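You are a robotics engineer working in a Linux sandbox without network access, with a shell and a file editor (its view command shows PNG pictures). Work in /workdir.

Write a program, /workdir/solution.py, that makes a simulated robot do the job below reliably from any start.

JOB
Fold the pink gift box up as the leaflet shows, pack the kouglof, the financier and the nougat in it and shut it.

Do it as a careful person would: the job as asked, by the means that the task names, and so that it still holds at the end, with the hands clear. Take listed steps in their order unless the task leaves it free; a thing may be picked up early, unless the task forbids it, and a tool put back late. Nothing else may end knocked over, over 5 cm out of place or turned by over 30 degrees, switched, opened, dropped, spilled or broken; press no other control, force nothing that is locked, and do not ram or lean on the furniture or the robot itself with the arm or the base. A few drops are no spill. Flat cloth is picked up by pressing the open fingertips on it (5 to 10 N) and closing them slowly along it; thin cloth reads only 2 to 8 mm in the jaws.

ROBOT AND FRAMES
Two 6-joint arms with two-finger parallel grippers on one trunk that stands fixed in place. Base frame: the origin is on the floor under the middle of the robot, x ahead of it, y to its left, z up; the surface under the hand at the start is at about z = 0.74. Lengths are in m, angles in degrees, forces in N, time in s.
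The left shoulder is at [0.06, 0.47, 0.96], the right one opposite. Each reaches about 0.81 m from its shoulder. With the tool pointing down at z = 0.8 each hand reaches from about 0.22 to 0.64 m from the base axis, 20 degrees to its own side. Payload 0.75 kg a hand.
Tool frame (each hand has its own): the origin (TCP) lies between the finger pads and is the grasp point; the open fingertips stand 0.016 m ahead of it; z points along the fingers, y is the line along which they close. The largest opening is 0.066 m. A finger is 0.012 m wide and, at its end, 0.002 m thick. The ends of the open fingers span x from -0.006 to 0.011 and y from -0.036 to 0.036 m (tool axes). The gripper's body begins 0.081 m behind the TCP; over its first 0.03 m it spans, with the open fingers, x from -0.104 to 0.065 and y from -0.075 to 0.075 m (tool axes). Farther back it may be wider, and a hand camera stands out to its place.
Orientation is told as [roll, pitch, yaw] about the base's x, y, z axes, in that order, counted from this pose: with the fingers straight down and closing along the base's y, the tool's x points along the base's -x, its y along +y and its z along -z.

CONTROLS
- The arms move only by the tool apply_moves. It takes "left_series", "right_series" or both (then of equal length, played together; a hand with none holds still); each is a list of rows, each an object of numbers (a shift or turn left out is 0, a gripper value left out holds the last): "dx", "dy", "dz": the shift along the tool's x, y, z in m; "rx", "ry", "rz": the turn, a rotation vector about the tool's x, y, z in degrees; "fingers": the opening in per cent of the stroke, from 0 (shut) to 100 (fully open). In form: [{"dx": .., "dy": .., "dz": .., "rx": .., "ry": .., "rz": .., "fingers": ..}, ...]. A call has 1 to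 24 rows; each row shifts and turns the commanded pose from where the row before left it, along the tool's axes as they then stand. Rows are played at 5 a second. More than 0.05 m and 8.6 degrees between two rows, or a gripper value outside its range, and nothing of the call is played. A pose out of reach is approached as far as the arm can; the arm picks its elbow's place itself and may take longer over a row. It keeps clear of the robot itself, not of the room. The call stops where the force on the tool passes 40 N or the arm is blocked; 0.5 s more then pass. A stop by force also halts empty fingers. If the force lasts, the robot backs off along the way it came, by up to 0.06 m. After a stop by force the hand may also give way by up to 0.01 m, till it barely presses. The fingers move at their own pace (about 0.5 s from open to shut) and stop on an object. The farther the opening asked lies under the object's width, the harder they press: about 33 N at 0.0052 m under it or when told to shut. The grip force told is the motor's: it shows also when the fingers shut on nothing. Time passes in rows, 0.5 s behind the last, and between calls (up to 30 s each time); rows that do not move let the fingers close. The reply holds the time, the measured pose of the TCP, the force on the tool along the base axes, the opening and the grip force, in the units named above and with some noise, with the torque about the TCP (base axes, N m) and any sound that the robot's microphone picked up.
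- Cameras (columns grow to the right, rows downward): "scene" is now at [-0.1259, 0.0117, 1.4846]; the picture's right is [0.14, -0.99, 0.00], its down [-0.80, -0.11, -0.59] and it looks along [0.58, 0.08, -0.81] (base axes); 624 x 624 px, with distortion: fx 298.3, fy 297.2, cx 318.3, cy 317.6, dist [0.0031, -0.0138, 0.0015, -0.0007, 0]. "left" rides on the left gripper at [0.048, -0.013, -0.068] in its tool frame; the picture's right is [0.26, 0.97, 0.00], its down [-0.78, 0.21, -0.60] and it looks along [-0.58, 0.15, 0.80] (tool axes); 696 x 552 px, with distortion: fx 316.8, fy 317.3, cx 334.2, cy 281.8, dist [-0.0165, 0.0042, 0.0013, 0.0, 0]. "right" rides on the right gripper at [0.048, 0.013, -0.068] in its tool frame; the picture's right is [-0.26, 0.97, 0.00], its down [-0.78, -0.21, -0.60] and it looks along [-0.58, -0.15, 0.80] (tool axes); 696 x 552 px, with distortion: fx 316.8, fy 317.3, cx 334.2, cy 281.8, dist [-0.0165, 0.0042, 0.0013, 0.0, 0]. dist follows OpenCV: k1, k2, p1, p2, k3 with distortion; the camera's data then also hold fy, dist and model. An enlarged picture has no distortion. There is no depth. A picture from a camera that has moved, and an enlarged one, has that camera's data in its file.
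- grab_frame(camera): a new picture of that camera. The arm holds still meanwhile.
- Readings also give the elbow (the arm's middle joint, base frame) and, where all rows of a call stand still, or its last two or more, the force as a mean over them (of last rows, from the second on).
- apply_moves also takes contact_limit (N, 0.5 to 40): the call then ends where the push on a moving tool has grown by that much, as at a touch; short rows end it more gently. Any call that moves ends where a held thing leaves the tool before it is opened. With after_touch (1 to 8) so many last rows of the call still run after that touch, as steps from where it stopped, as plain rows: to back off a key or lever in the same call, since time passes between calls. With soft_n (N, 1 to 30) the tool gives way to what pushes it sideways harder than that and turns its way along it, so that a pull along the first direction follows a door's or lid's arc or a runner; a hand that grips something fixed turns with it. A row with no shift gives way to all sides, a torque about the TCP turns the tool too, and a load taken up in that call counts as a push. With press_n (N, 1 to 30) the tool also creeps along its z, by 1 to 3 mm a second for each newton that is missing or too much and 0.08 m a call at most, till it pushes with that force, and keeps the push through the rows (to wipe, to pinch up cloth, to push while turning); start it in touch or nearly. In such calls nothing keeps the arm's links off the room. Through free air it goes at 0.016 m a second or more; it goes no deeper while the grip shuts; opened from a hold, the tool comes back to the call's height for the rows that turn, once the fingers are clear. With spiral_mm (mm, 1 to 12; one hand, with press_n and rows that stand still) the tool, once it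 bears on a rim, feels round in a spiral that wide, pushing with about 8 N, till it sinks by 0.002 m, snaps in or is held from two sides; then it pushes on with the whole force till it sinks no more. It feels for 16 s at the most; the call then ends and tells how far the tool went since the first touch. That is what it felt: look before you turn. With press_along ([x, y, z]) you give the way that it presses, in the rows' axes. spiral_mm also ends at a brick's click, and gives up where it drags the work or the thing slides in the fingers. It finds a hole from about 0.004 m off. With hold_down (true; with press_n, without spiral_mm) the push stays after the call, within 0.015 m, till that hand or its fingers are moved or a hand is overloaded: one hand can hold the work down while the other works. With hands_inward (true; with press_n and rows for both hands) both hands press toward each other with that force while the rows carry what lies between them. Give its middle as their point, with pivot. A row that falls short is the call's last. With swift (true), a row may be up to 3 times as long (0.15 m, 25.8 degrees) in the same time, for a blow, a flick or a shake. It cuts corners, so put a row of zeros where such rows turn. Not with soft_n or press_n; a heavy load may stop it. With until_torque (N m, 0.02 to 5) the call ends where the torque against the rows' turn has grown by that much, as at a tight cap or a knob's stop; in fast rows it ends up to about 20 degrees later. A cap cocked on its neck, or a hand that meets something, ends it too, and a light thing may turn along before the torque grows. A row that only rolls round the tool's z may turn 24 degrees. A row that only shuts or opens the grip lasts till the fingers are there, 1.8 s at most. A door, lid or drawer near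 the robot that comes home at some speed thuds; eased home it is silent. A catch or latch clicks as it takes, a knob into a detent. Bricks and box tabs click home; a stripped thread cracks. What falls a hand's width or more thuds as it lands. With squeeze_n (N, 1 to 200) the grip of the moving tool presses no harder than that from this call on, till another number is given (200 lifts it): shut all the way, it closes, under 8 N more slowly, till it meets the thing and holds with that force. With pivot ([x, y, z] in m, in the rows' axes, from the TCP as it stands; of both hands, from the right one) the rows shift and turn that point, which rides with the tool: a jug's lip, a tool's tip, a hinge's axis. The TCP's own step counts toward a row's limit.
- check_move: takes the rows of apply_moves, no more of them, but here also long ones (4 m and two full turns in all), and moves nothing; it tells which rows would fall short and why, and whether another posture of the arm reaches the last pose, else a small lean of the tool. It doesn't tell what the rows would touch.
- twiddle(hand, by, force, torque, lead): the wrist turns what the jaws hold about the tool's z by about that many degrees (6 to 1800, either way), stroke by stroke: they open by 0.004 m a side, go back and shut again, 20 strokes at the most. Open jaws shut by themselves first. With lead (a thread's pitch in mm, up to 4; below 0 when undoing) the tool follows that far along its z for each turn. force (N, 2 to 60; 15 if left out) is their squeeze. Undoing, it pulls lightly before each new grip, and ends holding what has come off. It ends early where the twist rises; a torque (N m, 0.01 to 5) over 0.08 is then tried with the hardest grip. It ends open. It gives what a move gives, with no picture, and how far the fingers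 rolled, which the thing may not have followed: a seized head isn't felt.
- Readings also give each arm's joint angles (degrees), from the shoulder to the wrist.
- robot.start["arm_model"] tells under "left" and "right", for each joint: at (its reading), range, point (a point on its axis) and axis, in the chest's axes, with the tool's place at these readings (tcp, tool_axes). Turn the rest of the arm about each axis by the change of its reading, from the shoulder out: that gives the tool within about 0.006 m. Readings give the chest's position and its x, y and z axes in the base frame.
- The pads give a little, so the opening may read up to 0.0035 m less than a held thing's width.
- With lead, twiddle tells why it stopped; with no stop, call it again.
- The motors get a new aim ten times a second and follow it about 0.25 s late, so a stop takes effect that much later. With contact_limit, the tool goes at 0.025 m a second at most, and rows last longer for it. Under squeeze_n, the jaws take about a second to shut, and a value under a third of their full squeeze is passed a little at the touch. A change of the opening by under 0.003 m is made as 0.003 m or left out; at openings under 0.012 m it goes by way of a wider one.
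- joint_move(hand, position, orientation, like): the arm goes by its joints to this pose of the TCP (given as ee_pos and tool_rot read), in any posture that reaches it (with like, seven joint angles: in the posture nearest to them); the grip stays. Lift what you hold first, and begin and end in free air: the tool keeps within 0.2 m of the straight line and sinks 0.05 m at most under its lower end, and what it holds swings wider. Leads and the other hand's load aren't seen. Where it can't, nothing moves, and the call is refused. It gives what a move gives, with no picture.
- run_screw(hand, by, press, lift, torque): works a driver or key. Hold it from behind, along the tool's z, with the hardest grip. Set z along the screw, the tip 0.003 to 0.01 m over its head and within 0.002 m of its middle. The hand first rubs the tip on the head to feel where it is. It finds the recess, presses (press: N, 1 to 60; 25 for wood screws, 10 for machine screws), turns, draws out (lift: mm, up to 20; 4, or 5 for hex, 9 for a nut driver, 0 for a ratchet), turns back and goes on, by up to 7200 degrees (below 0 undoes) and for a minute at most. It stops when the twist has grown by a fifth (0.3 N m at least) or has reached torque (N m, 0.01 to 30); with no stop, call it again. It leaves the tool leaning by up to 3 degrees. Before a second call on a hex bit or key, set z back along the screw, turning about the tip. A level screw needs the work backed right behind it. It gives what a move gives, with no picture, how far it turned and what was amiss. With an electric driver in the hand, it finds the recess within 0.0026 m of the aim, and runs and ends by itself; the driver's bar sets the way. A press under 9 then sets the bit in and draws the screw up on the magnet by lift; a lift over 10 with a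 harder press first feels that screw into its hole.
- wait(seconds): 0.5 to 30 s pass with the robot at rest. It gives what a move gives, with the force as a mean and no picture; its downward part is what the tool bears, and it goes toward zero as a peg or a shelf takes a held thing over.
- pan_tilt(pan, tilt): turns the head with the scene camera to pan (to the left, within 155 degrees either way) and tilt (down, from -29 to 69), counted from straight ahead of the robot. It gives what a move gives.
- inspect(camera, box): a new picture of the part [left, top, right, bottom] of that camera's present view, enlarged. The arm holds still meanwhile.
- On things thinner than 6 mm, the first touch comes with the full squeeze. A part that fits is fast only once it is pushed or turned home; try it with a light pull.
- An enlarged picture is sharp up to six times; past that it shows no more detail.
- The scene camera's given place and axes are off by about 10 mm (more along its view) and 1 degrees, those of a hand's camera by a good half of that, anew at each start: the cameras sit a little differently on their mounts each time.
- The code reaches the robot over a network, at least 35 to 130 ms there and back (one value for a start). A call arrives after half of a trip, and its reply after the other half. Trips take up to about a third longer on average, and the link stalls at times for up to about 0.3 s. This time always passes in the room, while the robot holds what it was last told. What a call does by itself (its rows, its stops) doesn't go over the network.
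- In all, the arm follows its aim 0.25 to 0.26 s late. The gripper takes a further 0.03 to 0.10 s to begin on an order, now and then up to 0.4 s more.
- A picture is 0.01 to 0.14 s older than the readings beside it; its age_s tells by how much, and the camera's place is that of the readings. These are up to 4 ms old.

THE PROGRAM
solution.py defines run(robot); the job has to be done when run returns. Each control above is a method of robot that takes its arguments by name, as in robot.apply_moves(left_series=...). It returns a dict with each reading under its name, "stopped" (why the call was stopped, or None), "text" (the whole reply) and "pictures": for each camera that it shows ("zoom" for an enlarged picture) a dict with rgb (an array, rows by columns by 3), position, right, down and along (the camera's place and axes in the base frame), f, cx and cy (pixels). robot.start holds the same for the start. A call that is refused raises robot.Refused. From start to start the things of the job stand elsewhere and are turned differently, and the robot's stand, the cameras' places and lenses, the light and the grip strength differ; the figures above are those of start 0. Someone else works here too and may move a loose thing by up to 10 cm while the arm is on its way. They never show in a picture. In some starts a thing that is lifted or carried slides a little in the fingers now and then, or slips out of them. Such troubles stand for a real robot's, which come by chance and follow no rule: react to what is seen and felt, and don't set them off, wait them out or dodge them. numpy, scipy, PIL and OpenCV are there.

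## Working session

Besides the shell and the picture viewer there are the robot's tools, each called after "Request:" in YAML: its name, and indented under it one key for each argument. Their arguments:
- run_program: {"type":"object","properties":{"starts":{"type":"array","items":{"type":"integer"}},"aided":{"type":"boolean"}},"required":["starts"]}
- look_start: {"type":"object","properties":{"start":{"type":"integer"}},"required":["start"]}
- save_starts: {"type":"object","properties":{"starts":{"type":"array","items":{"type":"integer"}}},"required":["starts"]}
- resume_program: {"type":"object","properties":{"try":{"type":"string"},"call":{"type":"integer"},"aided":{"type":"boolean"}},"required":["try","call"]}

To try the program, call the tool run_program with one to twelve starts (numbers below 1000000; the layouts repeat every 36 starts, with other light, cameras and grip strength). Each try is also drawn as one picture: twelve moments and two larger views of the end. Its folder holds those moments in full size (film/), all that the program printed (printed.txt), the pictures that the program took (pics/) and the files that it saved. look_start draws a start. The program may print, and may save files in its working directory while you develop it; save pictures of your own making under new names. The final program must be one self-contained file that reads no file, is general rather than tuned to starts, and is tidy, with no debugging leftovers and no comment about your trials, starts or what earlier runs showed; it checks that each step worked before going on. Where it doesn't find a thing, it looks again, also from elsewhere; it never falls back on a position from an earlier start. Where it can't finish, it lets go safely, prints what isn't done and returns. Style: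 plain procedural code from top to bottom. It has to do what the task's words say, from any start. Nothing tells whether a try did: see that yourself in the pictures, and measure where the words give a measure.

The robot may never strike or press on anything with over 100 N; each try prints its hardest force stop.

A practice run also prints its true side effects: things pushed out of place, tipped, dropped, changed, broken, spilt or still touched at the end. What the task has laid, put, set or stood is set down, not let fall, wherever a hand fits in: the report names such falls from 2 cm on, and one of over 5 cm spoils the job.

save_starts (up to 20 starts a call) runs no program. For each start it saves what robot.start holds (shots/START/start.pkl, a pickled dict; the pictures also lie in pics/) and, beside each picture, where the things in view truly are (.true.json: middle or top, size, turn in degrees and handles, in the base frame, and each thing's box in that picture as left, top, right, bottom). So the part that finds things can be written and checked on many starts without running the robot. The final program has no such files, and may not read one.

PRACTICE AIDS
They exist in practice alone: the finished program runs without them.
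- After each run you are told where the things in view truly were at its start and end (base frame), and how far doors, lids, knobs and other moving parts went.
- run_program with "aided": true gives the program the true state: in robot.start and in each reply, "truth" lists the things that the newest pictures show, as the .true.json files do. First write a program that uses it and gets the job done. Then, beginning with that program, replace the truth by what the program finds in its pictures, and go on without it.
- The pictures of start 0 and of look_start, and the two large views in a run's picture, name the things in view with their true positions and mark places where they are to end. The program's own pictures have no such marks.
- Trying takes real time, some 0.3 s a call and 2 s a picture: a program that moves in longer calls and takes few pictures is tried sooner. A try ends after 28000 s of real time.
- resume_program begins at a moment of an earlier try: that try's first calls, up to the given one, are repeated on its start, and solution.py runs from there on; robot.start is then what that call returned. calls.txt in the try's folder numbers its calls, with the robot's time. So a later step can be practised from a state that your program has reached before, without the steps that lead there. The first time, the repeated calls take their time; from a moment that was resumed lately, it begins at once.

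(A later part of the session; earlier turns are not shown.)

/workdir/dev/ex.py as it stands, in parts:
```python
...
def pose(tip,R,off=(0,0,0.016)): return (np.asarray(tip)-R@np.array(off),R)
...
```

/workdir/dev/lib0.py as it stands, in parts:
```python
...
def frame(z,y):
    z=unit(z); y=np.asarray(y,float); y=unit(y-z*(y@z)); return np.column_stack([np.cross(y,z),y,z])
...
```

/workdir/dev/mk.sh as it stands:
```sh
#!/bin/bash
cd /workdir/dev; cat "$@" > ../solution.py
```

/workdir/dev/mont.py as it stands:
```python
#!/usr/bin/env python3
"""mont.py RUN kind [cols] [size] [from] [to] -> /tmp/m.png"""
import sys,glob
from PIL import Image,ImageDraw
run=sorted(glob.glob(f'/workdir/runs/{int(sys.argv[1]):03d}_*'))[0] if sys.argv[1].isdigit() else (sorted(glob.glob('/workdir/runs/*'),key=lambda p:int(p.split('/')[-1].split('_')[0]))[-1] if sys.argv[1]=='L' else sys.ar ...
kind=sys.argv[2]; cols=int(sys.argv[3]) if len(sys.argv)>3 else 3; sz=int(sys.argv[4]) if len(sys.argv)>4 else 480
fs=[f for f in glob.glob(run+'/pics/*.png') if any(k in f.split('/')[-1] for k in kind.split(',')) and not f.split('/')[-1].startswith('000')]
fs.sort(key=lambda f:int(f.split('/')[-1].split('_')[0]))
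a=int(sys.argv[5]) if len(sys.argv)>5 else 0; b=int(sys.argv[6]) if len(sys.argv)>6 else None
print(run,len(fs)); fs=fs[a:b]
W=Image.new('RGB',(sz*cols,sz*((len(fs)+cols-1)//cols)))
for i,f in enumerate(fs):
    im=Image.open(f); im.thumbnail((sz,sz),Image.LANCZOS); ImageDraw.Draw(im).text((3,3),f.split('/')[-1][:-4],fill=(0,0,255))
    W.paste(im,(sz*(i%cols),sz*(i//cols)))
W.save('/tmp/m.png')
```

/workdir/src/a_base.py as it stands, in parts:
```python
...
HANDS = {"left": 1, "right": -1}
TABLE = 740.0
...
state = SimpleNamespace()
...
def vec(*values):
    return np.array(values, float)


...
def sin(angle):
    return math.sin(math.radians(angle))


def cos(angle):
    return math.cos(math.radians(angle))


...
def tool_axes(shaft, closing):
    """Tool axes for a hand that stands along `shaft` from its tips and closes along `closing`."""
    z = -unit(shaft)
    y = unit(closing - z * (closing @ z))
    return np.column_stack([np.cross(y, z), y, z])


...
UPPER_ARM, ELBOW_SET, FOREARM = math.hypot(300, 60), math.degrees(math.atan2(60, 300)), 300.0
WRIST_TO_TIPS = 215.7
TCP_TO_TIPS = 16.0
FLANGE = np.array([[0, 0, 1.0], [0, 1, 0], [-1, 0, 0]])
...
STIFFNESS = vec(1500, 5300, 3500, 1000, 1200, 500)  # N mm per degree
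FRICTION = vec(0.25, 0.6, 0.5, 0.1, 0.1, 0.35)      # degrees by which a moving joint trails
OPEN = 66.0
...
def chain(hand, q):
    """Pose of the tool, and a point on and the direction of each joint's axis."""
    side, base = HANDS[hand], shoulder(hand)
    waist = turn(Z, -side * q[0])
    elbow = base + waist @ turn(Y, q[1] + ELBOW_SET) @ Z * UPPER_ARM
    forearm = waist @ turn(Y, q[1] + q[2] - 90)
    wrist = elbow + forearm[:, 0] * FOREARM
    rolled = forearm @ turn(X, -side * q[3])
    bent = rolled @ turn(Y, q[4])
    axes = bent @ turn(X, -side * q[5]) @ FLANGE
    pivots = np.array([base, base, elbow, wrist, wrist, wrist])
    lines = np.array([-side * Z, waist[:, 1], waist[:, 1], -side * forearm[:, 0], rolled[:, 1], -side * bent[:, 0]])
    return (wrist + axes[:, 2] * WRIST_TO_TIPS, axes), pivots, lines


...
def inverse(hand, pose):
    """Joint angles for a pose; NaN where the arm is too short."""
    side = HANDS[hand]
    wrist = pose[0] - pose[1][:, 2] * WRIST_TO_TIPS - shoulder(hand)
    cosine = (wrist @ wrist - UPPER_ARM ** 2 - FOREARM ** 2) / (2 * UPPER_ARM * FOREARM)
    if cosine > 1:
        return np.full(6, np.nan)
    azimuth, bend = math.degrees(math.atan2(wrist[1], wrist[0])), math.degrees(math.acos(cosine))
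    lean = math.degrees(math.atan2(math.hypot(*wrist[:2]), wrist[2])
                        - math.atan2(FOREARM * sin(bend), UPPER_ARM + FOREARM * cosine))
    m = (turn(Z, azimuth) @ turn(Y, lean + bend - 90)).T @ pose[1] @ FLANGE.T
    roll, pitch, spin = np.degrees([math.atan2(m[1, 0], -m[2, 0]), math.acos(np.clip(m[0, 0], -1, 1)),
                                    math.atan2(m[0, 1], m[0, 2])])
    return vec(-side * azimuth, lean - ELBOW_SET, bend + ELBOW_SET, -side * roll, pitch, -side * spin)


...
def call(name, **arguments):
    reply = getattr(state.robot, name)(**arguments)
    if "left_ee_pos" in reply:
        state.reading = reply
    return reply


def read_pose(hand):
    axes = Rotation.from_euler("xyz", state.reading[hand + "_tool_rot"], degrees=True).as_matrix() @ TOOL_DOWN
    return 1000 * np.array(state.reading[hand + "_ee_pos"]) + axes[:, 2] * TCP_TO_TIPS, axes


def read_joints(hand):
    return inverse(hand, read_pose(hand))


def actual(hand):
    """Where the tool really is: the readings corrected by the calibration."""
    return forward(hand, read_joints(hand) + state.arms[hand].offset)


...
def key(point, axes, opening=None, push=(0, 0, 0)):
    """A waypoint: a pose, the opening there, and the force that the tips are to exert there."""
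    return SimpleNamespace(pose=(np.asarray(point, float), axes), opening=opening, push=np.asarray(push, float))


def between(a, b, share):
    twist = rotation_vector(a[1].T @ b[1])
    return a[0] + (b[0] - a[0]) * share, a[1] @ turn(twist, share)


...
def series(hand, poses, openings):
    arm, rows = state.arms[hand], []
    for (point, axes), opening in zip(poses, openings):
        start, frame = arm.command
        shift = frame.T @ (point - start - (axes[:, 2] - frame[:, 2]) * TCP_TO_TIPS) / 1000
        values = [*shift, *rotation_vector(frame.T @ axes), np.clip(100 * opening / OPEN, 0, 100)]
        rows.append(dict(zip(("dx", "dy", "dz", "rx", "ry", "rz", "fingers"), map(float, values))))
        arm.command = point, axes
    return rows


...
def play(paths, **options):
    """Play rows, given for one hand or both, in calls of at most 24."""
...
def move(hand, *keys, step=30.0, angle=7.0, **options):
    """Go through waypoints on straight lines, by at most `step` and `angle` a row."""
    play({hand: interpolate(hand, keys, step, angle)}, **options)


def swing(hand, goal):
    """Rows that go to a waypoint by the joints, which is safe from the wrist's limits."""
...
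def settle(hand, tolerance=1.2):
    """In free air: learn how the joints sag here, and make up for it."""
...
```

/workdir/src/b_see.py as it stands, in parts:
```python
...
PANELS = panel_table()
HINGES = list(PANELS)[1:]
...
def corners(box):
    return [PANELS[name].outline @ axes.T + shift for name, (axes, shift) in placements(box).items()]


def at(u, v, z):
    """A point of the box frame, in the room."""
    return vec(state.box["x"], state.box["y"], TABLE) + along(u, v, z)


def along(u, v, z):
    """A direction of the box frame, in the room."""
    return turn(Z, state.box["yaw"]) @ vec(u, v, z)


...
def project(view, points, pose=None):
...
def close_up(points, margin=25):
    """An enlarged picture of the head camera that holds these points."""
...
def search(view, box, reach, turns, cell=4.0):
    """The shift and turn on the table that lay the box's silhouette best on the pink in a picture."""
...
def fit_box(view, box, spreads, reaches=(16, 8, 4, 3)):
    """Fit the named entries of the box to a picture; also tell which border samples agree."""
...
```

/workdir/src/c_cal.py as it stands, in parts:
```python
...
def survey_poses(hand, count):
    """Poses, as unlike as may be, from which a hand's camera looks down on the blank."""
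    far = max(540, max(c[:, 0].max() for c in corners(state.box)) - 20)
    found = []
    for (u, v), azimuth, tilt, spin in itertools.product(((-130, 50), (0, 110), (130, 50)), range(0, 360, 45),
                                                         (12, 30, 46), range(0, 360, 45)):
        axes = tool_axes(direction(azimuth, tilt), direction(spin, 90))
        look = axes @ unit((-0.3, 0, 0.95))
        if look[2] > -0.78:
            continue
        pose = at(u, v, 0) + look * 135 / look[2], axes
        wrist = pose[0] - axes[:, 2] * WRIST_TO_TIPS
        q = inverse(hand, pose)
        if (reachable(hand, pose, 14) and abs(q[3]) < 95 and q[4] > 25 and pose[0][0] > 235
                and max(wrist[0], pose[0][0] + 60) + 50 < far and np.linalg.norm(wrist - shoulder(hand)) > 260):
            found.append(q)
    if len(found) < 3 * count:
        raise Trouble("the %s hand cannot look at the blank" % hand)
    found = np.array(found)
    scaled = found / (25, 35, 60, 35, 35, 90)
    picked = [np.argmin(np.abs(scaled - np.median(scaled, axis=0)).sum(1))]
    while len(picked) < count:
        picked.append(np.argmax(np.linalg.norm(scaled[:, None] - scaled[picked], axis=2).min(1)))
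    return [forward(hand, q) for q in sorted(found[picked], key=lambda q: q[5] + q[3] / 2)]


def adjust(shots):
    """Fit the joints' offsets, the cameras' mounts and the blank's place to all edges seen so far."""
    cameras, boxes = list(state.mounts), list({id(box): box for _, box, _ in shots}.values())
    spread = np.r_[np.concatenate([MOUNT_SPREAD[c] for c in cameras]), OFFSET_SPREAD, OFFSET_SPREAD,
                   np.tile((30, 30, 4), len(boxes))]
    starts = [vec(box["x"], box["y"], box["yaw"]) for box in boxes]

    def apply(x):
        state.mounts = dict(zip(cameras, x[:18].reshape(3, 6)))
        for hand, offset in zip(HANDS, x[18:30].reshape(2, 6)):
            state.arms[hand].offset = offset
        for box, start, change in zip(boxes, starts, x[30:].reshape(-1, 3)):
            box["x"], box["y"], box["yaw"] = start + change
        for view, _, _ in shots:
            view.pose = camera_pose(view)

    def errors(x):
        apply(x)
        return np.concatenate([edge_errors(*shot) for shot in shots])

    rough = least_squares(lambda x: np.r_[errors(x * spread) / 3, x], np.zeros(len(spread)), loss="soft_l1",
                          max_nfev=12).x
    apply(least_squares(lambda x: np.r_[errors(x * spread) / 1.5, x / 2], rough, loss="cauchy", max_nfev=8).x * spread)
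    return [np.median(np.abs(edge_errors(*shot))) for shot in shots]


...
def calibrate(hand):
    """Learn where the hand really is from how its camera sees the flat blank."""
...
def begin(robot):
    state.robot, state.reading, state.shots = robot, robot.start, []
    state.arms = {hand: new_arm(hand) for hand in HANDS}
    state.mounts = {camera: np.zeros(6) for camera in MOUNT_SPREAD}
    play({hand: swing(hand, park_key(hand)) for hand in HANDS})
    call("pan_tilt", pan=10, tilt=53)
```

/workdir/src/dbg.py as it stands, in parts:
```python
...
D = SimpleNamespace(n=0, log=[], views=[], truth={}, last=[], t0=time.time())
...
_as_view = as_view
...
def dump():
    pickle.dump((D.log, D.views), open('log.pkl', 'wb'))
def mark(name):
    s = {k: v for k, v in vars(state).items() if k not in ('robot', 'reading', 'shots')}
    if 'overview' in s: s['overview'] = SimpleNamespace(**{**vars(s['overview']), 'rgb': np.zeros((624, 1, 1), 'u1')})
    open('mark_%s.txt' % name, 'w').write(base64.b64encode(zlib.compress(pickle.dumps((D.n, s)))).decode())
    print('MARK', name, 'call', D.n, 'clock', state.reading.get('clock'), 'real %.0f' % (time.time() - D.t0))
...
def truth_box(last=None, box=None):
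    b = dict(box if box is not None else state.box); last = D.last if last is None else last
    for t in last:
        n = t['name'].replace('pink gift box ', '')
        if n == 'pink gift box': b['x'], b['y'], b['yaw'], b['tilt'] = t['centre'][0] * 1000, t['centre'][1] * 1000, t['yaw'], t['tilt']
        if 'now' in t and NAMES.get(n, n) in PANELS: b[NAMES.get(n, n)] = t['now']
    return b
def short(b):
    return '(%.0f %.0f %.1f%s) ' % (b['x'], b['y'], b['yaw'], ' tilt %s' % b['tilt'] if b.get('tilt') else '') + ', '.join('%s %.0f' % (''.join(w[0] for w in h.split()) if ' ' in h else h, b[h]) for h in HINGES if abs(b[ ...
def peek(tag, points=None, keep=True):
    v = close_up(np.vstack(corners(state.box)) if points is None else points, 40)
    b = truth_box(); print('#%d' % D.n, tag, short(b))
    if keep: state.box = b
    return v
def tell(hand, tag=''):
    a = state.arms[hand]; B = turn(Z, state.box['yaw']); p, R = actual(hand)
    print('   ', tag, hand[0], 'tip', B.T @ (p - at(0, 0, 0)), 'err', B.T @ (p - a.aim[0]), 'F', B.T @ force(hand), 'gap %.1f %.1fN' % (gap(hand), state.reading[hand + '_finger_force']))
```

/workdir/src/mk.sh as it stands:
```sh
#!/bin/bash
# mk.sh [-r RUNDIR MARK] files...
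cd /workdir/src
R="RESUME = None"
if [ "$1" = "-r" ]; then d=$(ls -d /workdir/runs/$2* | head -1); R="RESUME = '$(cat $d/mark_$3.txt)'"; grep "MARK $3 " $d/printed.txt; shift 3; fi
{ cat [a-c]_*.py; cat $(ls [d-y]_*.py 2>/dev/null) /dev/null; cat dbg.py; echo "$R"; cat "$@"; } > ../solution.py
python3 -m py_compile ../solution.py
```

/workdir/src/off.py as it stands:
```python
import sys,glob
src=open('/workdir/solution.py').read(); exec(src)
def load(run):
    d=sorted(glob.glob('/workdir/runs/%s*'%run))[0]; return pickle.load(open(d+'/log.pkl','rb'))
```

Request:
run_program:
  starts: [8,7,16]
  aided: true

```text
start 8: the program ran to its end; ended at 150 s after 81 calls; force stops 0; side effects: none; picture: runs/019_start8/film.png
truly, at the start (base frame, m): pink gift box middle [0.377, 0.146, 0.741], turned -91.0 degrees; kouglof middle [0.586, -0.151, 0.755], turned 110.0 degrees; pink gift box inside top [0.381, 0.146, 0.743], turned -91.0 degrees; financier middle [0.51, -0.178, 0.753], turned 110.0 degrees; nougat middle [0.435, -0.205, 0.754], turned 110.0 degrees; pink gift box front wall middle [0.297, 0.148, 0.741], turned to 0.0 degrees (shut 90.0, open 0.0); pink gift box right front ear middle [0.295, 0.021, 0.741], turned to -0.0 degrees (shut 90.0, open 0.0); pink gift box back wall middle [0.458, 0.145, 0.741], turned to -0.0 degrees (shut 90.0, open 0.0); pink gift box left front ear middle [0.3, 0.275, 0.741], turned to -0.0 degrees (shut 90.0, open 0.0); pink gift box right outer wall middle [0.374, 0.009, 0.741], turned to -0.0 degrees (shut 90.0, open 0.0); pink gift box right inner wall middle [0.373, -0.055, 0.741], turned to 0.0 degrees (shut 90.0, open 0.0); pink gift box left outer wall middle [0.38, 0.284, 0.741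], turned to -0.0 degrees (shut 90.0, open 0.0); pink gift box right wall top middle [0.374, -0.023, 0.741], turned to -0.0 degrees (shut 90.0, open 0.0); pink gift box right back ear middle [0.454, 0.018, 0.741], turned to 0.0 degrees (shut 90.0, open 0.0); pink gift box left wall top middle [0.38, 0.316, 0.741], turned to -0.0 degrees (shut 90.0, open 0.0); pink gift box left back ear middle [0.458, 0.272, 0.741], turned to 0.0 degrees (shut 90.0, open 0.0)
truly, at the end (base frame, m): pink gift box middle [0.374, 0.147, 0.741], turned -91.0 degrees; kouglof middle [0.586, -0.151, 0.755], turned 110.0 degrees; pink gift box inside top [0.378, 0.146, 0.743], turned -91.0 degrees; financier middle [0.51, -0.178, 0.753], turned 110.0 degrees; nougat middle [0.435, -0.205, 0.754], turned 110.0 degrees; pink gift box left inner wall middle [0.378, 0.348, 0.742], turned to -0.0 degrees (shut 90.0, open 0.0); pink gift box left front ear middle [0.298, 0.275, 0.742], turned to 0.0 degrees (shut 90.0, open 0.0); pink gift box left wall top middle [0.378, 0.316, 0.742], turned to -0.0 degrees (shut 90.0, open 0.0); pink gift box left outer wall middle [0.377, 0.284, 0.742], turned to 0.0 degrees (shut 90.0, open 0.0); twine spool middle [0.465, -0.39, 0.757], turned 180.0 degrees; pink gift box left back ear middle [0.456, 0.272, 0.742], turned to 0.0 degrees (shut 90.0, open 0.0); pink gift box front wall middle [0.294, 0.148, 0.742], turned to 0.0 degrees (shut 90.0, open 0.0); slate platter middle [0.535, 0.57, 0.743], turned -90.0 degrees; twine spool middle [0.585, -0.39, 0.757], turned 180.0 degrees; pink gift box left lid wing middle [0.536, 0.262, 0.742], turned to 0.0 degrees (shut 90.0, open 0.0); pink gift box back wall middle [0.455, 0.145, 0.741], turned to 0.0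 degrees (shut 90.0, open 0.0)
truly, parts that move: pink gift box front wall turns from 90 (shut) to 0 (open) degrees: 0 at the start, 0 to 0 on the way, 0 at the end; pink gift box right front ear turns from 90 (shut) to 0 (open) degrees: -0 at the start, -0 to -0 on the way, 0 at the end; pink gift box back wall turns from 90 (shut) to 0 (open) degrees: -0 at the start, -0 to -0 on the way, 0 at the end; pink gift box left front ear turns from 90 (shut) to 0 (open) degrees: -0 at the start, -0 to -0 on the way, 0 at the end; pink gift box right outer wall turns from 90 (shut) to 0 (open) degrees: -0 at the start, -0 to -0 on the way, 0 at the end; pink gift box right inner wall turns from 90 (shut) to 0 (open) degrees: 0 at the start, 0 to 0 on the way, 0 at the end; pink gift box left outer wall turns from 90 (shut) to 0 (open) degrees: -0 at the start, -0 to -0 on the way, 0 at the end; pink gift box right wall top turns from 90 (shut) to 0 (open) degrees: -0 at the start, -0 to -0 on the way, 0 at the end
left [0.2 0.5 0.4 0.3 0.2 0.2 0.5 0.3 0.5] [292, 101, 173, 173, 191, 105, 146, 154, 111] [ 0.1 -0.2  0.1  0.3 -1.3  1.2] [ 0.4  0.3 -0.1 -0.1  6.5 -8.1]
right [0.2 0.5 0.4 0.3 0.2 0.2 0.6 0.4 0.7 0.2 0.3 0.4 0.6 0.5 0.4 0.4 0.4 0.3] [292, 101, 173, 173, 191, 105, 146, 154, 111, 294, 166, 93, 125, 132, 135, 119, 111, 163] [ 0.4  0.3 -0.7  0.3 -2.   0.6] [-0.  -0.9 -0.4  8.1 -4.   1.8]
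(384 149 -90.8)  [ 0.1  0.3 -0.2 10.1 -3.9  3.9]
MARK cal call 42 clock 79.3 real 94
#43 truth (377 146 -91.0) 
    free l tip [-60.4  19.6  24.6] err [-0.4 -0.4 -0.4] F [-0.2  0.2  1.2] gap 0.0 20.6N
    settled l tip [-60.4  19.6  24.6] err [-0.4 -0.4 -0.4] F [-0.2  0.2  1.2] gap 0.0 20.6N
    down l tip [-60.8  19.    3.2] err [-0.8 -1.   0.2] F [-1.7 -0.4  6. ] gap 0.0 20.1N
    press 0 0 l tip [-60.9  19.1   3.2] err [-0.9 -0.9  0.2] F [-1.5  0.3 12.5] gap 0.0 20.7N
    free l tip [-57.7  21.1  26.6] err [2.3 1.1 1.6] F [-0.1 -2.6  1.8] gap 0.0 20.7N
    settled l tip [-60.3  20.1  25.5] err [-0.3  0.1  0.5] F [-0.1 -0.2  0.4] gap 0.0 20.7N
    down l tip [-57.2  25.1   9.9] err [2.8 5.1 6.9] F [-0.7 -0.6  9. ] gap 0.0 20.8N
    press 180 45 l tip [-57.7  23.9   9.8] err [2.3 3.9 6.8] F [ 1.1  1.4 17.7] gap 0.0 20.2N
    free l tip [-61.3  20.7  26.4] err [-1.3  0.7  1.4] F [-1.3 -1.5  1.8] gap 0.0 20.5N
    settled l tip [-60.5  21.   24.9] err [-0.5  1.  -0.1] F [-1.7 -1.   2.1] gap 0.0 20.6N
    down l tip [-55.7  23.1   8.2] err [4.3 3.1 5.2] F [-3.8 -5.1 14.6] gap 0.0 21.0N
    press -90 35 l tip [-55.8  23.3   8.2] err [4.2 3.3 5.2] F [ 1.4  1.9 15.3] gap 0.0 20.9N
    free l tip [-64.   19.3  20.9] err [-4.  -0.7 -4.1] F [-0.5 -0.6  0.7] gap 0.0 20.6N
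    settled l tip [-59.3  20.4  26.8] err [0.7 0.4 1.8] F [1.1 1.3 0.6] gap 0.0 20.4N
    down l tip [-57.9  21.6   5.6] err [2.1 1.6 2.6] F [-1.7 -3.8  1.3] gap 0.0 20.3N
    press 90 25 l tip [-58.   21.8   4.3] err [2.  1.8 1.3] F [3.9 4.6 9.5] gap 0.0 20.3N
    free r tip [60.3 18.3 22.7] err [ 0.3 -1.7 -2.3] F [ 3.2 -2.4  1.9] gap 0.0 19.9N
    settled r tip [60.9 22.  24.3] err [ 0.9  2.  -0.7] F [ 1.6 -0.2 -2.2] gap 0.0 20.2N
    down r tip [60.1 22.9  6.2] err [0.1 2.9 3.2] F [ 3.  -2.   1.8] gap 0.0 19.5N
    press 0 45 r tip [60.5 22.2  4.1] err [0.5 2.2 1.1] F [-2.   2.2  8.6] gap 0.0 19.5N
#81 end (374 147 -91.0)

start 7: the program ran to its end; ended at 119 s after 64 calls; force stops 0; side effects: none; picture: runs/019_start7/film.png
truly, at the start (base frame, m): pink gift box middle [0.244, 0.147, 0.741], turned -112.0 degrees; kouglof middle [0.436, -0.186, 0.755], turned 107.0 degrees; pink gift box inside top [0.248, 0.145, 0.743], turned -112.0 degrees; financier middle [0.36, -0.209, 0.753], turned 107.0 degrees; nougat middle [0.283, -0.232, 0.754], turned 107.0 degrees; gold cake dish middle [0.36, -0.209, 0.744], turned 107.0 degrees; twine spool middle [0.435, -0.44, 0.757], turned 180.0 degrees; pink gift box back wall middle [0.319, 0.116, 0.741], turned to -0.0 degrees (shut 90.0, open 0.0); twine spool middle [0.315, -0.44, 0.757], turned 180.0 degrees; pink gift box lid middle [0.392, 0.087, 0.741], turned to -0.0 degrees (shut 90.0, open 0.0); pink gift box left back ear middle [0.365, 0.235, 0.741], turned to 0.0 degrees (shut 90.0, open 0.0); pink gift box left lid wing middle [0.437, 0.196, 0.741], turned to 0.0 degrees (shut 90.0, open 0.0); pink gift box right back ear middle [0.27, -0.001, 0.741], turned to 0.0 degrees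 (shut 90.0, open 0.0); pink gift box tuck flap middle [0.462, 0.059, 0.741], turned to -0.0 degrees (shut 90.0, open 0.0); pink gift box right lid wing middle [0.348, -0.023, 0.741], turned to 0.0 degrees (shut 90.0, open 0.0); pink gift box left outer wall middle [0.296, 0.274, 0.741], turned to -0.0 degrees (shut 90.0, open 0.0)
truly, at the end (base frame, m): pink gift box middle [0.244, 0.147, 0.741], turned -112.0 degrees; kouglof middle [0.436, -0.186, 0.755], turned 107.0 degrees; pink gift box inside top [0.248, 0.145, 0.743], turned -112.0 degrees; financier middle [0.36, -0.209, 0.753], turned 107.0 degrees; nougat middle [0.283, -0.232, 0.754], turned 107.0 degrees; twine spool middle [0.315, -0.44, 0.757], turned 180.0 degrees; pink gift box left inner wall middle [0.319, 0.334, 0.742], turned to -0.0 degrees (shut 90.0, open 0.0); pink gift box left wall top middle [0.307, 0.305, 0.742], turned to -0.0 degrees (shut 90.0, open 0.0); pink gift box left front ear middle [0.218, 0.295, 0.742], turned to 0.0 degrees (shut 90.0, open 0.0); twine spool middle [0.435, -0.44, 0.757], turned 180.0 degrees; slate platter middle [0.385, 0.52, 0.743], turned -90.0 degrees; pink gift box left outer wall middle [0.295, 0.275, 0.742], turned to 0.0 degrees (shut 90.0, open 0.0); pink gift box left back ear middle [0.365, 0.236, 0.742], turned to 0.0 degrees (shut 90.0, open 0.0); gold cake dish middle [0.36, -0.209, 0.744], turned 107.0 degrees; pink gift box front wall middle [0.17, 0.177, 0.742], turned to 0.0 degrees (shut 90.0, open 0.0); pink gift box left lid wing middle [0.436, 0.197, 0.742], turned to 0.0 degrees (shut 90.0, open 0.0)
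truly, parts that move: pink gift box back wall turns from 90 (shut) to 0 (open) degrees: -0 at the start, -0 to -0 on the way, -0 at the end; pink gift box lid turns from 90 (shut) to 0 (open) degrees: -0 at the start, -0 to -0 on the way, 0 at the end; pink gift box left back ear turns from 90 (shut) to 0 (open) degrees: 0 at the start, 0 to 0 on the way, 0 at the end; pink gift box left lid wing turns from 90 (shut) to 0 (open) degrees: 0 at the start, 0 to 0 on the way, 0 at the end; pink gift box right back ear turns from 90 (shut) to 0 (open) degrees: 0 at the start, 0 to 0 on the way, 0 at the end; pink gift box tuck flap turns from 90 (shut) to 0 (open) degrees: -0 at the start, -0 to -0 on the way, -0 at the end; pink gift box right lid wing turns from 90 (shut) to 0 (open) degrees: 0 at the start, 0 to 0 on the way, 0 at the end; pink gift box left outer wall turns from 90 (shut) to 0 (open) degrees: -0 at the start, -0 to -0 on the way, 0 at the end
left [0.2 0.3 0.3 0.9 0.5 0.3 0.5 0.6 0.3] [196, 156, 162, 65, 135, 79, 152, 96, 131] [-0.1 -0.1 -0.1 -0.2  1.8  1.1] [ 0.6  0.  -0.2  1.3  3.3  0.2]
right [0.2 0.3 0.3 0.8 0.5 0.3 0.6 0.6 0.3 0.2 0.3 0.4 0.4 0.3 0.4 0.2 0.4 0.3] [196, 156, 162, 65, 135, 79, 152, 96, 131, 195, 136, 135, 127, 168, 116, 111, 87, 93] [ 0.8  0.1 -0.2 -1.2 -0.  -1.8] [ 0.3  0.3 -0.1 -1.9  0.2  8.2]
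(242 147 -111.6)  [ 0.2  0.2 -0.7  1.7  0.6 -5.1]
MARK cal call 42 clock 80.2 real 96
#43 truth (244 147 -112.0) 
    free l tip [-59.5  22.3  24.3] err [ 0.5  2.3 -0.7] F [-0.1  0.7  1.7] gap 0.0 23.5N
    settled l tip [-59.9  20.9  24.3] err [ 0.1  0.9 -0.7] F [ 1.   2.3 -2.4] gap 0.0 23.9N
    down l tip [-60.3  18.2   4.6] err [-0.3 -1.8  1.6] F [-1.   0.8  6.9] gap 0.0 23.3N
    press 0 0 l tip [-60.4  18.3   4.5] err [-0.4 -1.7  1.5] F [ 0.7  0.7 14.5] gap 0.0 23.9N
    free l tip [-57.   17.7  28.1] err [ 3.  -2.3  3.1] F [-0.4 -2.4  0.9] gap 0.0 22.7N
    settled l tip [-59.7  20.6  24.5] err [ 0.3  0.6 -0.5] F [ 0.9 -2.7  0.8] gap 0.0 23.6N
    down l tip [-59.   29.1  10.4] err [1.  9.1 7.4] F [ 0.6 -1.9 13.9] gap 0.0 23.2N
    press 180 45 l tip [-58.8  29.5  10.1] err [1.2 9.5 7.1] F [ 0.1  2.  23.5] gap 0.0 23.2N
    free l tip [-60.6  22.8  23.6] err [-0.6  2.8 -1.4] F [0.9 1.2 1.4] gap 0.0 23.0N
    settled l tip [-60.7  20.2  24.3] err [-0.7  0.2 -0.7] F [ 1.3  3.7 -1.5] gap 0.0 23.2N
    down l tip [-59.9  20.2   5.8] err [0.1 0.2 2.8] F [-3.3 -3.8  5.2] gap 0.0 23.2N
    press 90 25 l tip [-59.8  20.3   5.5] err [0.2 0.3 2.5] F [ 0.4  3.1 14.1] gap 0.0 22.5N
#64 end (244 147 -112.0)

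start 16: the program crashed; ended at 47 s after 24 calls; force stops 0; side effects: none; picture: runs/019_start16/film.png
truly, at the start (base frame, m): pink gift box middle [0.381, 0.31, 0.741], turned -92.0 degrees; kouglof middle [0.471, -0.126, 0.755], turned 70.0 degrees; pink gift box inside top [0.385, 0.31, 0.743], turned -92.0 degrees; financier middle [0.396, -0.099, 0.753], turned 70.0 degrees; nougat middle [0.321, -0.072, 0.754], turned 70.0 degrees; gold cake dish middle [0.396, -0.099, 0.744], turned 70.0 degrees; pink gift box right inner wall middle [0.375, 0.109, 0.741], turned to 0.0 degrees (shut 90.0, open 0.0); pink gift box right wall top middle [0.376, 0.14, 0.741], turned to -0.0 degrees (shut 90.0, open 0.0); pink gift box front wall middle [0.301, 0.312, 0.741], turned to 0.0 degrees (shut 90.0, open 0.0); pink gift box right outer wall middle [0.377, 0.173, 0.741], turned to -0.0 degrees (shut 90.0, open 0.0); pink gift box right front ear middle [0.298, 0.185, 0.741], turned to -0.0 degrees (shut 90.0, open 0.0); pink gift box left front ear middle [0.305, 0.44, 0.741], turned to -0.0 degrees (shut 90.0, open 0.0); pink gift box back wall middle [0.462, 0.308, 0.741], turned to -0.0 degrees (shut 90.0, open 0.0); pink gift box right back ear middle [0.456, 0.181, 0.741], turned to 0.0 degrees (shut 90.0, open 0.0); pink gift box left outer wall middle [0.385, 0.448, 0.741], turned to -0.0 degrees (shut 90.0, open 0.0); twine spool middle [0.415, -0.29, 0.757], turned 180.0 degrees
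truly, at the end (base frame, m): pink gift box middle [0.381, 0.31, 0.741], turned -92.0 degrees; kouglof middle [0.471, -0.126, 0.755], turned 70.0 degrees; pink gift box inside top [0.385, 0.31, 0.743], turned -92.0 degrees; financier middle [0.396, -0.099, 0.753], turned 70.0 degrees; nougat middle [0.321, -0.072, 0.754], turned 70.0 degrees; pink gift box left front ear middle [0.305, 0.44, 0.741], turned to -0.0 degrees (shut 90.0, open 0.0); pink gift box left outer wall middle [0.385, 0.448, 0.741], turned to -0.0 degrees (shut 90.0, open 0.0); pink gift box front wall middle [0.301, 0.312, 0.741], turned to 0.0 degrees (shut 90.0, open 0.0); pink gift box left wall top middle [0.386, 0.48, 0.741], turned to -0.0 degrees (shut 90.0, open 0.0); pink gift box left inner wall middle [0.387, 0.511, 0.741], turned to -0.0 degrees (shut 90.0, open 0.0); twine spool middle [0.415, -0.29, 0.757], turned 180.0 degrees; pink gift box left back ear middle [0.464, 0.435, 0.741], turned to 0.0 degrees (shut 90.0, open 0.0); pink gift box back wall middle [0.462, 0.308, 0.741], turned to -0.0 degrees (shut 90.0, open 0.0); pink gift box right front ear middle [0.298, 0.185, 0.741], turned to -0.0 degrees (shut 90.0, open 0.0); pink gift box left lid wing middle [0.544, 0.424, 0.741], turned to 0.0 degrees (shut 90.0, open 0.0); pink gift box right outer wall middle [0.377, 0.173, 0.741], turned to -0.0 degrees (shut 90.0, open 0.0)
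truly, parts that move: pink gift box right inner wall turns from 90 (shut) to 0 (open) degrees: 0 at the start, 0 to 0 on the way, 0 at the end; pink gift box right wall top turns from 90 (shut) to 0 (open) degrees: -0 at the start, -0 to -0 on the way, -0 at the end; pink gift box front wall turns from 90 (shut) to 0 (open) degrees: 0 at the start, 0 to 0 on the way, 0 at the end; pink gift box right outer wall turns from 90 (shut) to 0 (open) degrees: -0 at the start, -0 to -0 on the way, -0 at the end; pink gift box right front ear turns from 90 (shut) to 0 (open) degrees: -0 at the start, -0 to -0 on the way, -0 at the end; pink gift box left front ear turns from 90 (shut) to 0 (open) degrees: -0 at the start, -0 to -0 on the way, -0 at the end; pink gift box back wall turns from 90 (shut) to 0 (open) degrees: -0 at the start, -0 to -0 on the way, -0 at the end; pink gift box right back ear turns from 90 (shut) to 0 (open) degrees: 0 at the start, 0 to 0 on the way, 0 at the end
left [0.2 0.4 0.4 0.3 0.1 0.4 0.2 0.5 0.6] [285, 103, 134, 107, 61, 59, 119, 118, 116] [-1.2  0.  -0.2  2.5  1.2  2.1] [-0.4  1.2 -0.1  1.2  4.7 -1. ]
Traceback (most recent call last):
  File "solution.py", line 709, in run
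    calibrate('left'); calibrate('right')
                       ~~~~~~~~~^^^^^^^^^
  File "solution.py", line 632, in calibrate
    for pose in survey_poses(hand, 8):
                ~~~~~~~~~~~~^^^^^^^^^
  File "solution.py", line 580, in survey_poses
    raise Trouble("the %s hand cannot look at the blank" % hand)
<run_path>.Trouble: the right hand cannot look at the blank
```

```bash
cd /workdir/src; cat > o2.py <<'E'
exec(open('off.py').read())
np.set_printoptions(precision=2)
ims=[]
for run in('019_start8','019_start7','019_start16'):
    log,views=load(run); mounts,offs=views[-1][6:8]
    state.mounts=mounts; state.arms={h:SimpleNamespace(offset=offs[h]) for h in HANDS}
    for h in HANDS:
        vs=[v for v in views if v[1]==h]
        if not vs: continue
        state.reading=vs[0][3]; v=_as_view(vs[0][2],h); p,R=actual(h)
        mx=np.median([x[2]['rgb'] for x in vs],axis=0).astype('u1')
        for s in(-1,1):
            px=project(v,p+np.array([(x,s*33,0) for x in(9.4,-2.6)])@R.T); c=np.round(px[0]).astype(int)
            im=cv2.resize(mx[c[1]-30:c[1]+50,c[0]-40:c[0]+40],None,fx=4,fy=4,interpolation=cv2.INTER_CUBIC)
            for q in px: cv2.circle(im,tuple(np.round((q-c+(40.5,30.5))*4).astype(int)),3,(0,255,0),-1)
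            ims.append(im)
        E=[];W=[]
        for n,hs,a,r in log:
            if h in hs and a[h][1][0][2]>760:
                state.reading=r; E.append(read_joints(h)-inverse(h,a[h][0])); W.append(a[h][3])
        E=np.array(E);W=np.array(W)
        o=[]
        for j in range(6):
            A=np.c_[np.ones(len(W)),-W[:,j]]; x=np.linalg.lstsq(A,E[:,j],rcond=None)[0]; o.append([*x,np.std(E[:,j]-A@x)])
        print(run,h,'sag',np.array(o)[:,0],'fric',np.array(o)[:,1],'res',np.array(o)[:,2])
ims+=[ims[0]*0]*2
cv2.imwrite('/tmp/r.png',np.vstack([np.hstack(ims[i:i+4]) for i in(0,4,8)])[...,::-1])
E
python3 o2.py; python3 ../dev/mont.py /workdir/runs/019_start16 zoom,left 4 330 0 8
```

```text
019_start8 left sag [-0.06  0.19 -0.17  0.41  0.22 -0.18] fric [0.24 0.57 0.38 0.22 0.17 0.34] res [0.21 0.3  0.28 0.41 0.22 0.46]
019_start8 right sag [-0.04  0.26  0.06  0.04  0.08 -0.05] fric [0.14 0.46 0.37 0.27 0.11 0.32] res [0.22 0.41 0.39 0.5  0.37 0.45]
019_start7 left sag [-0.1   0.18 -0.17  0.3   0.03 -0.19] fric [0.24 0.43 0.44 0.22 0.02 0.25] res [0.22 0.3  0.34 0.4  0.24 0.33]
019_start7 right sag [-0.14  0.34  0.06 -0.47 -0.07 -0.12] fric [ 0.06  0.47  0.41 -0.13  0.2   0.28] res [0.29 0.43 0.37 0.53 0.42 0.55]
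019_start16 left sag [ 0.11  0.45 -0.36  0.23  0.39 -0.05] fric [ 0.26  0.29  0.02  0.05 -0.07  0.24] res [0.28 0.41 0.46 0.2  0.41 0.42]
/workdir/runs/019_start16 10
```

View /tmp/r.png

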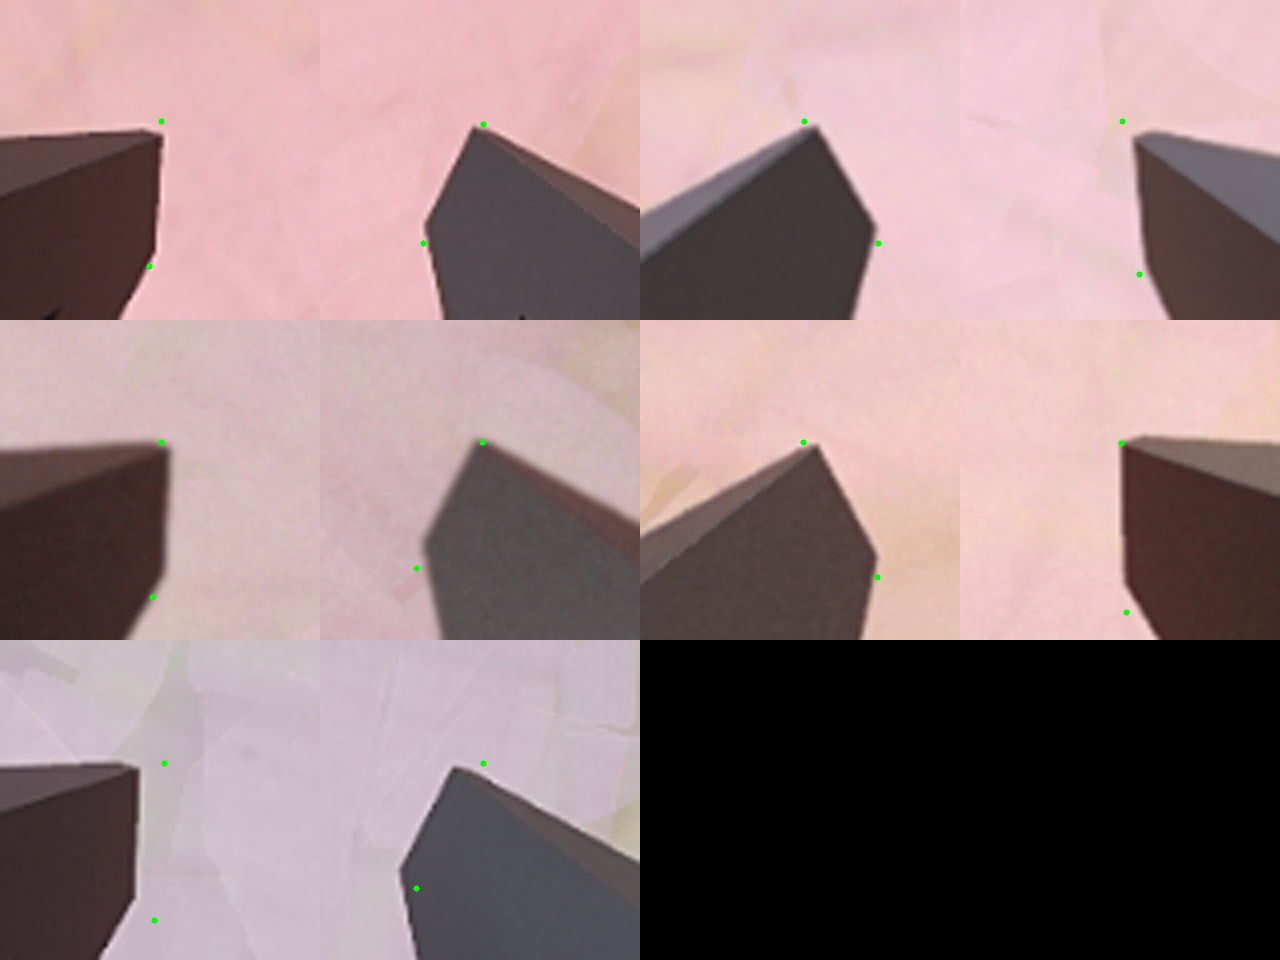

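View /tmp/m.png

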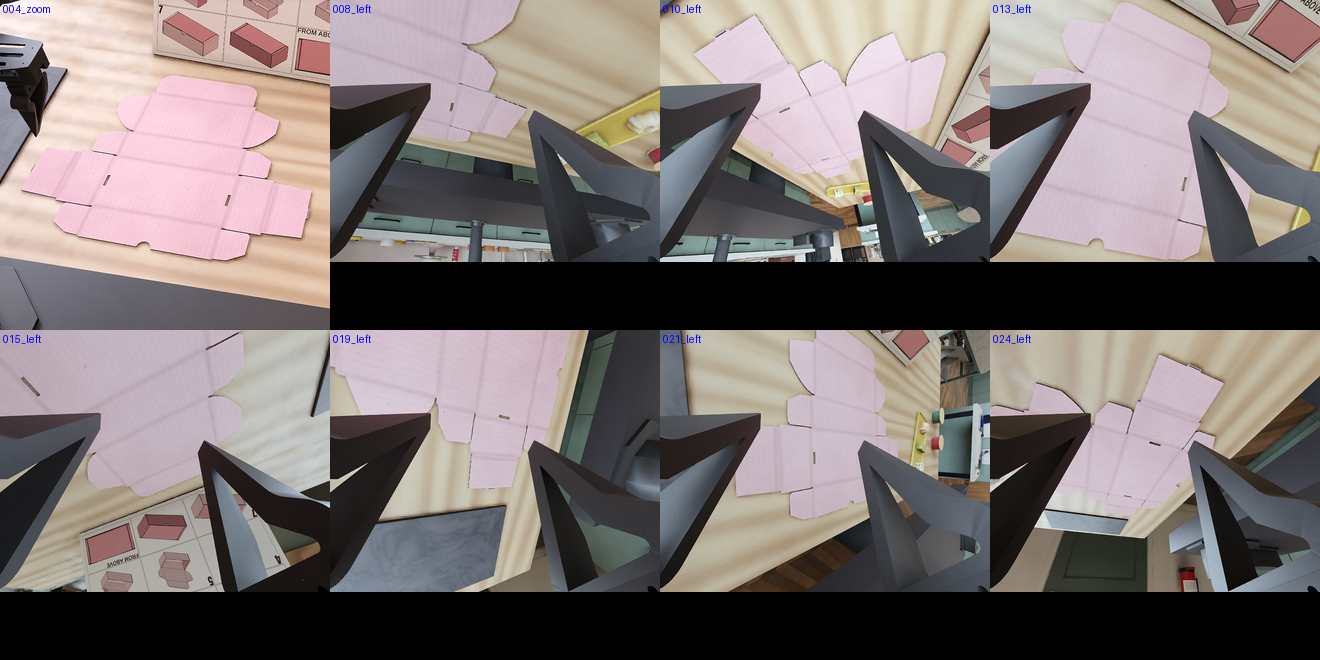

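```bash
cd /workdir/src; python3 - <<'E'
import re
s=open('a_base.py').read()
s=s.replace("WRIST_TO_TIPS = 215.7\nTCP_TO_TIPS = 16.0","WRIST_TO_TIPS = vec(3.5, 0, 215.7)\nTCP_TO_TIPS = vec(3.5, 0, 16)")
s=s.replace("(wrist + axes[:, 2] * WRIST_TO_TIPS, axes)","(wrist + axes @ WRIST_TO_TIPS, axes)").replace("pose[1][:, 2] * WRIST_TO_TIPS","pose[1] @ WRIST_TO_TIPS")
s=s.replace("+ axes[:, 2] * TCP_TO_TIPS, axes","+ axes @ TCP_TO_TIPS, axes").replace("(axes[:, 2] - frame[:, 2]) * TCP_TO_TIPS","(axes - frame) @ TCP_TO_TIPS")
s=s.replace("FRICTION = vec(0.25, 0.6, 0.5, 0.1, 0.1, 0.35) ","FRICTION = vec(0.2, 0.5, 0.4, 0.15, 0.1, 0.3)  ")
open('a_base.py','w').write(s)
s=open('c_cal.py').read()
s=s.replace("axes[:, 2] * WRIST_TO_TIPS","axes @ WRIST_TO_TIPS")
s=s.replace("""for (u, v), azimuth, tilt, spin in itertools.product(((-130, 50), (0, 110), (130, 50)), range(0, 360, 45),
                                                         (12, 30, 46), range(0, 360, 45)):""","""for (u, v), height, azimuth, tilt, spin in itertools.product(
            ((-130, 50), (0, 110), (130, 50)), (95, 165), range(0, 360, 45), (12, 30, 46), range(0, 360, 45)):""").replace("look * 135 /","look * height /")
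s=s.replace("max_nfev=12","max_nfev=25").replace("max_nfev=8","max_nfev=25")
open('c_cal.py','w').write(s)
E
cat > d_ops.py <<'E'


# ---------------------------------------------------------------- folding by one hand

def look(**spreads):
    """Find the box again, and the angles of the named hinges."""
    spreads = {"x": 15, "y": 15, "yaw": 5, **{k.replace("_", " "): v for k, v in spreads.items()}}
    view = close_up(np.vstack(corners(state.box)), 60)
    guess, quality = search(view, state.box, 40, range(-12, 13, 2))
    state.box, agreed = fit_box(view, guess, spreads)
    print('#%d' % D.n, 'seen', short(state.box), 'q %.2f %d' % (quality, len(agreed)), '| true', short(truth_box()))
    t = truth_box()
    state.box.update({h: t[h] for h in HINGES})


def crease_frame(hand, name, offset, camera_way):
    """A function that gives waypoints in the plane across a flat panel's crease.

    It takes the point (outward, up) from the crease, the elevation of the hand's
    shaft over the outward direction, and which tip is meant: -1 inner, 1 outer, 0 between.
    """
    panel = PANELS[name]
    outward = along(*panel.outward)
    origin = at(*(panel.hinge[:2] + np.abs(panel.outward[1::-1]) * offset), 0)
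    sign = np.sign(tool_axes(Z, outward)[:, 0] @ camera_way)

    def waypoint(out, up, elevation, opening, tip=0, down=0, real=None):
        shaft = outward * cos(elevation) + Z * sin(elevation)
        across = outward * sin(elevation) - Z * cos(elevation)
        point = origin + outward * out + Z * up - across * tip * (real or opening) / 2
        return key(point, tool_axes(shaft, sign * across), opening, -Z * down)

    return waypoint


def arrive(hand, goal, height=110):
    above = key(goal.pose[0] * (1, 1, 0) + Z * (TABLE + height), goal.pose[1], goal.opening)
    play({hand: swing(hand, above)})
    move(hand, goal, step=20)
    settle(hand)


def rise(hand, height=110):
    point, axes = state.arms[hand].aim
    move(hand, key(point * (1, 1, 0) + Z * (TABLE + height), axes))
E
cat > t2.py <<'E'
def scoop(hand,name,offset,cam,width,lean=50,squeeze=8,down=8):
    w=crease_frame(hand,name,offset,cam); o=width+5-OPEN
    arrive(hand,w(o,14,88.5,OPEN,-1)); tell(hand,'above')
    move(hand,w(o,3,88.5,OPEN,-1),w(o,3,88.5,OPEN,-1,down-3),step=4); tell(hand,'pressed')
    real=width-o
    move(hand,w(o,3,88.5,real-5,-1,down,real),w(o,3,88.5,real-5,-1,down,real),w(o,3,88.5,real-5,-1,down,real),step=2,squeeze_n=squeeze); tell(hand,'squeezed')
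    P=[w(30,0,90,0).pose[0]]
    for a,b in((90,105),(105,120),(120,90+lean)):
        move(hand,*[w(o,3.5,e,real-6,-1,down,real-1) for e in np.arange(a+3,b+1,3)]); tell(hand,'lean %d'%b); peek('',P,False)
    move(hand,w(o,3.5,90+lean,OPEN,-1,3),squeeze_n=200); 
    move(hand,w(o,14,90+lean,OPEN,-1),w(o,60,90+lean,OPEN,-1),w(o,110,90,OPEN,-1)); peek('released',P,False)
def roll(hand,name,offset,cam,width,start,tops=(135,)):
    w=crease_frame(hand,name,offset,cam); e0=68
    edge=vec(width*cos(start),width*sin(start)+1.5); depth=min(25,(edge[1]-5)/sin(e0)); tip=edge-depth*vec(cos(e0),sin(e0))
    arrive(hand,w(tip[0]+10,tip[1]+1,e0,OPEN,1)); s=width-depth; P=[w(0,0,90,0).pose[0]]
    move(hand,w(tip[0]+1,tip[1],e0,OPEN,1),step=4)
    ks=[]
    for k in np.linspace(0,1,9)[1:]:
        a=start+(e0-start)*k; t=vec(width*cos(a),width*sin(a)+1.5)-depth*vec(cos(e0),sin(e0))
        ks.append(w(*t,e0,max(0,min(OPEN*(1-k*2),66),depth*math.tan(math.radians(e0-a))-3),1))
    move(hand,*ks,ks[-1],ks[-1],squeeze_n=20); tell(hand,'pinched'); peek('',P,False)
    for top in tops:
        move(hand,*[w(s*cos(e),s*sin(e)+1.5,e,0,0,2) for e in np.linspace(e0,abs(top),12)]); tell(hand,'top'); peek('top %d'%top,P,False)
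        if top<0: call('wait',seconds=20)
        e0=78
        move(hand,*[w(s*cos(e),s*sin(e)+1.5,e,0,0,0) for e in np.linspace(abs(top),e0,9)])
        move(hand,w(s*cos(e0),s*sin(e0)+1.5,e0,40)); peek('let go',P,False)
        if top!=tops[-1]: move(hand,*[w(s*cos(e0),s*sin(e0)+1.5,e0,0)]*3)
    move(hand,w(80*cos(e0),80*sin(e0),e0,40),squeeze_n=200); rise(hand,130)
def run(robot):
    try:
        begin(robot)
        calibrate('left'); calibrate('right'); look(); mark('cal')
        scoop('left','left inner',25,X,55.8); look(left_inner=20,left_top=20); mark('s1')
        roll('left','left inner',25,X,58,state.box['left inner']+state.box['left top']); look(left_inner=20,left_top=20); mark('r1')
        scoop('left','front',-35,-Y,57.3); look(front=20); mark('s2')
        roll('left','front',-35,-Y,57.3,state.box['front'],(135,135.1,-135,140)); look(front=20); mark('r2')
    except Trouble as e: print('TROUBLE',e)
    finally: dump()
E
./mk.sh t2.py
```

```text
(no output)
```

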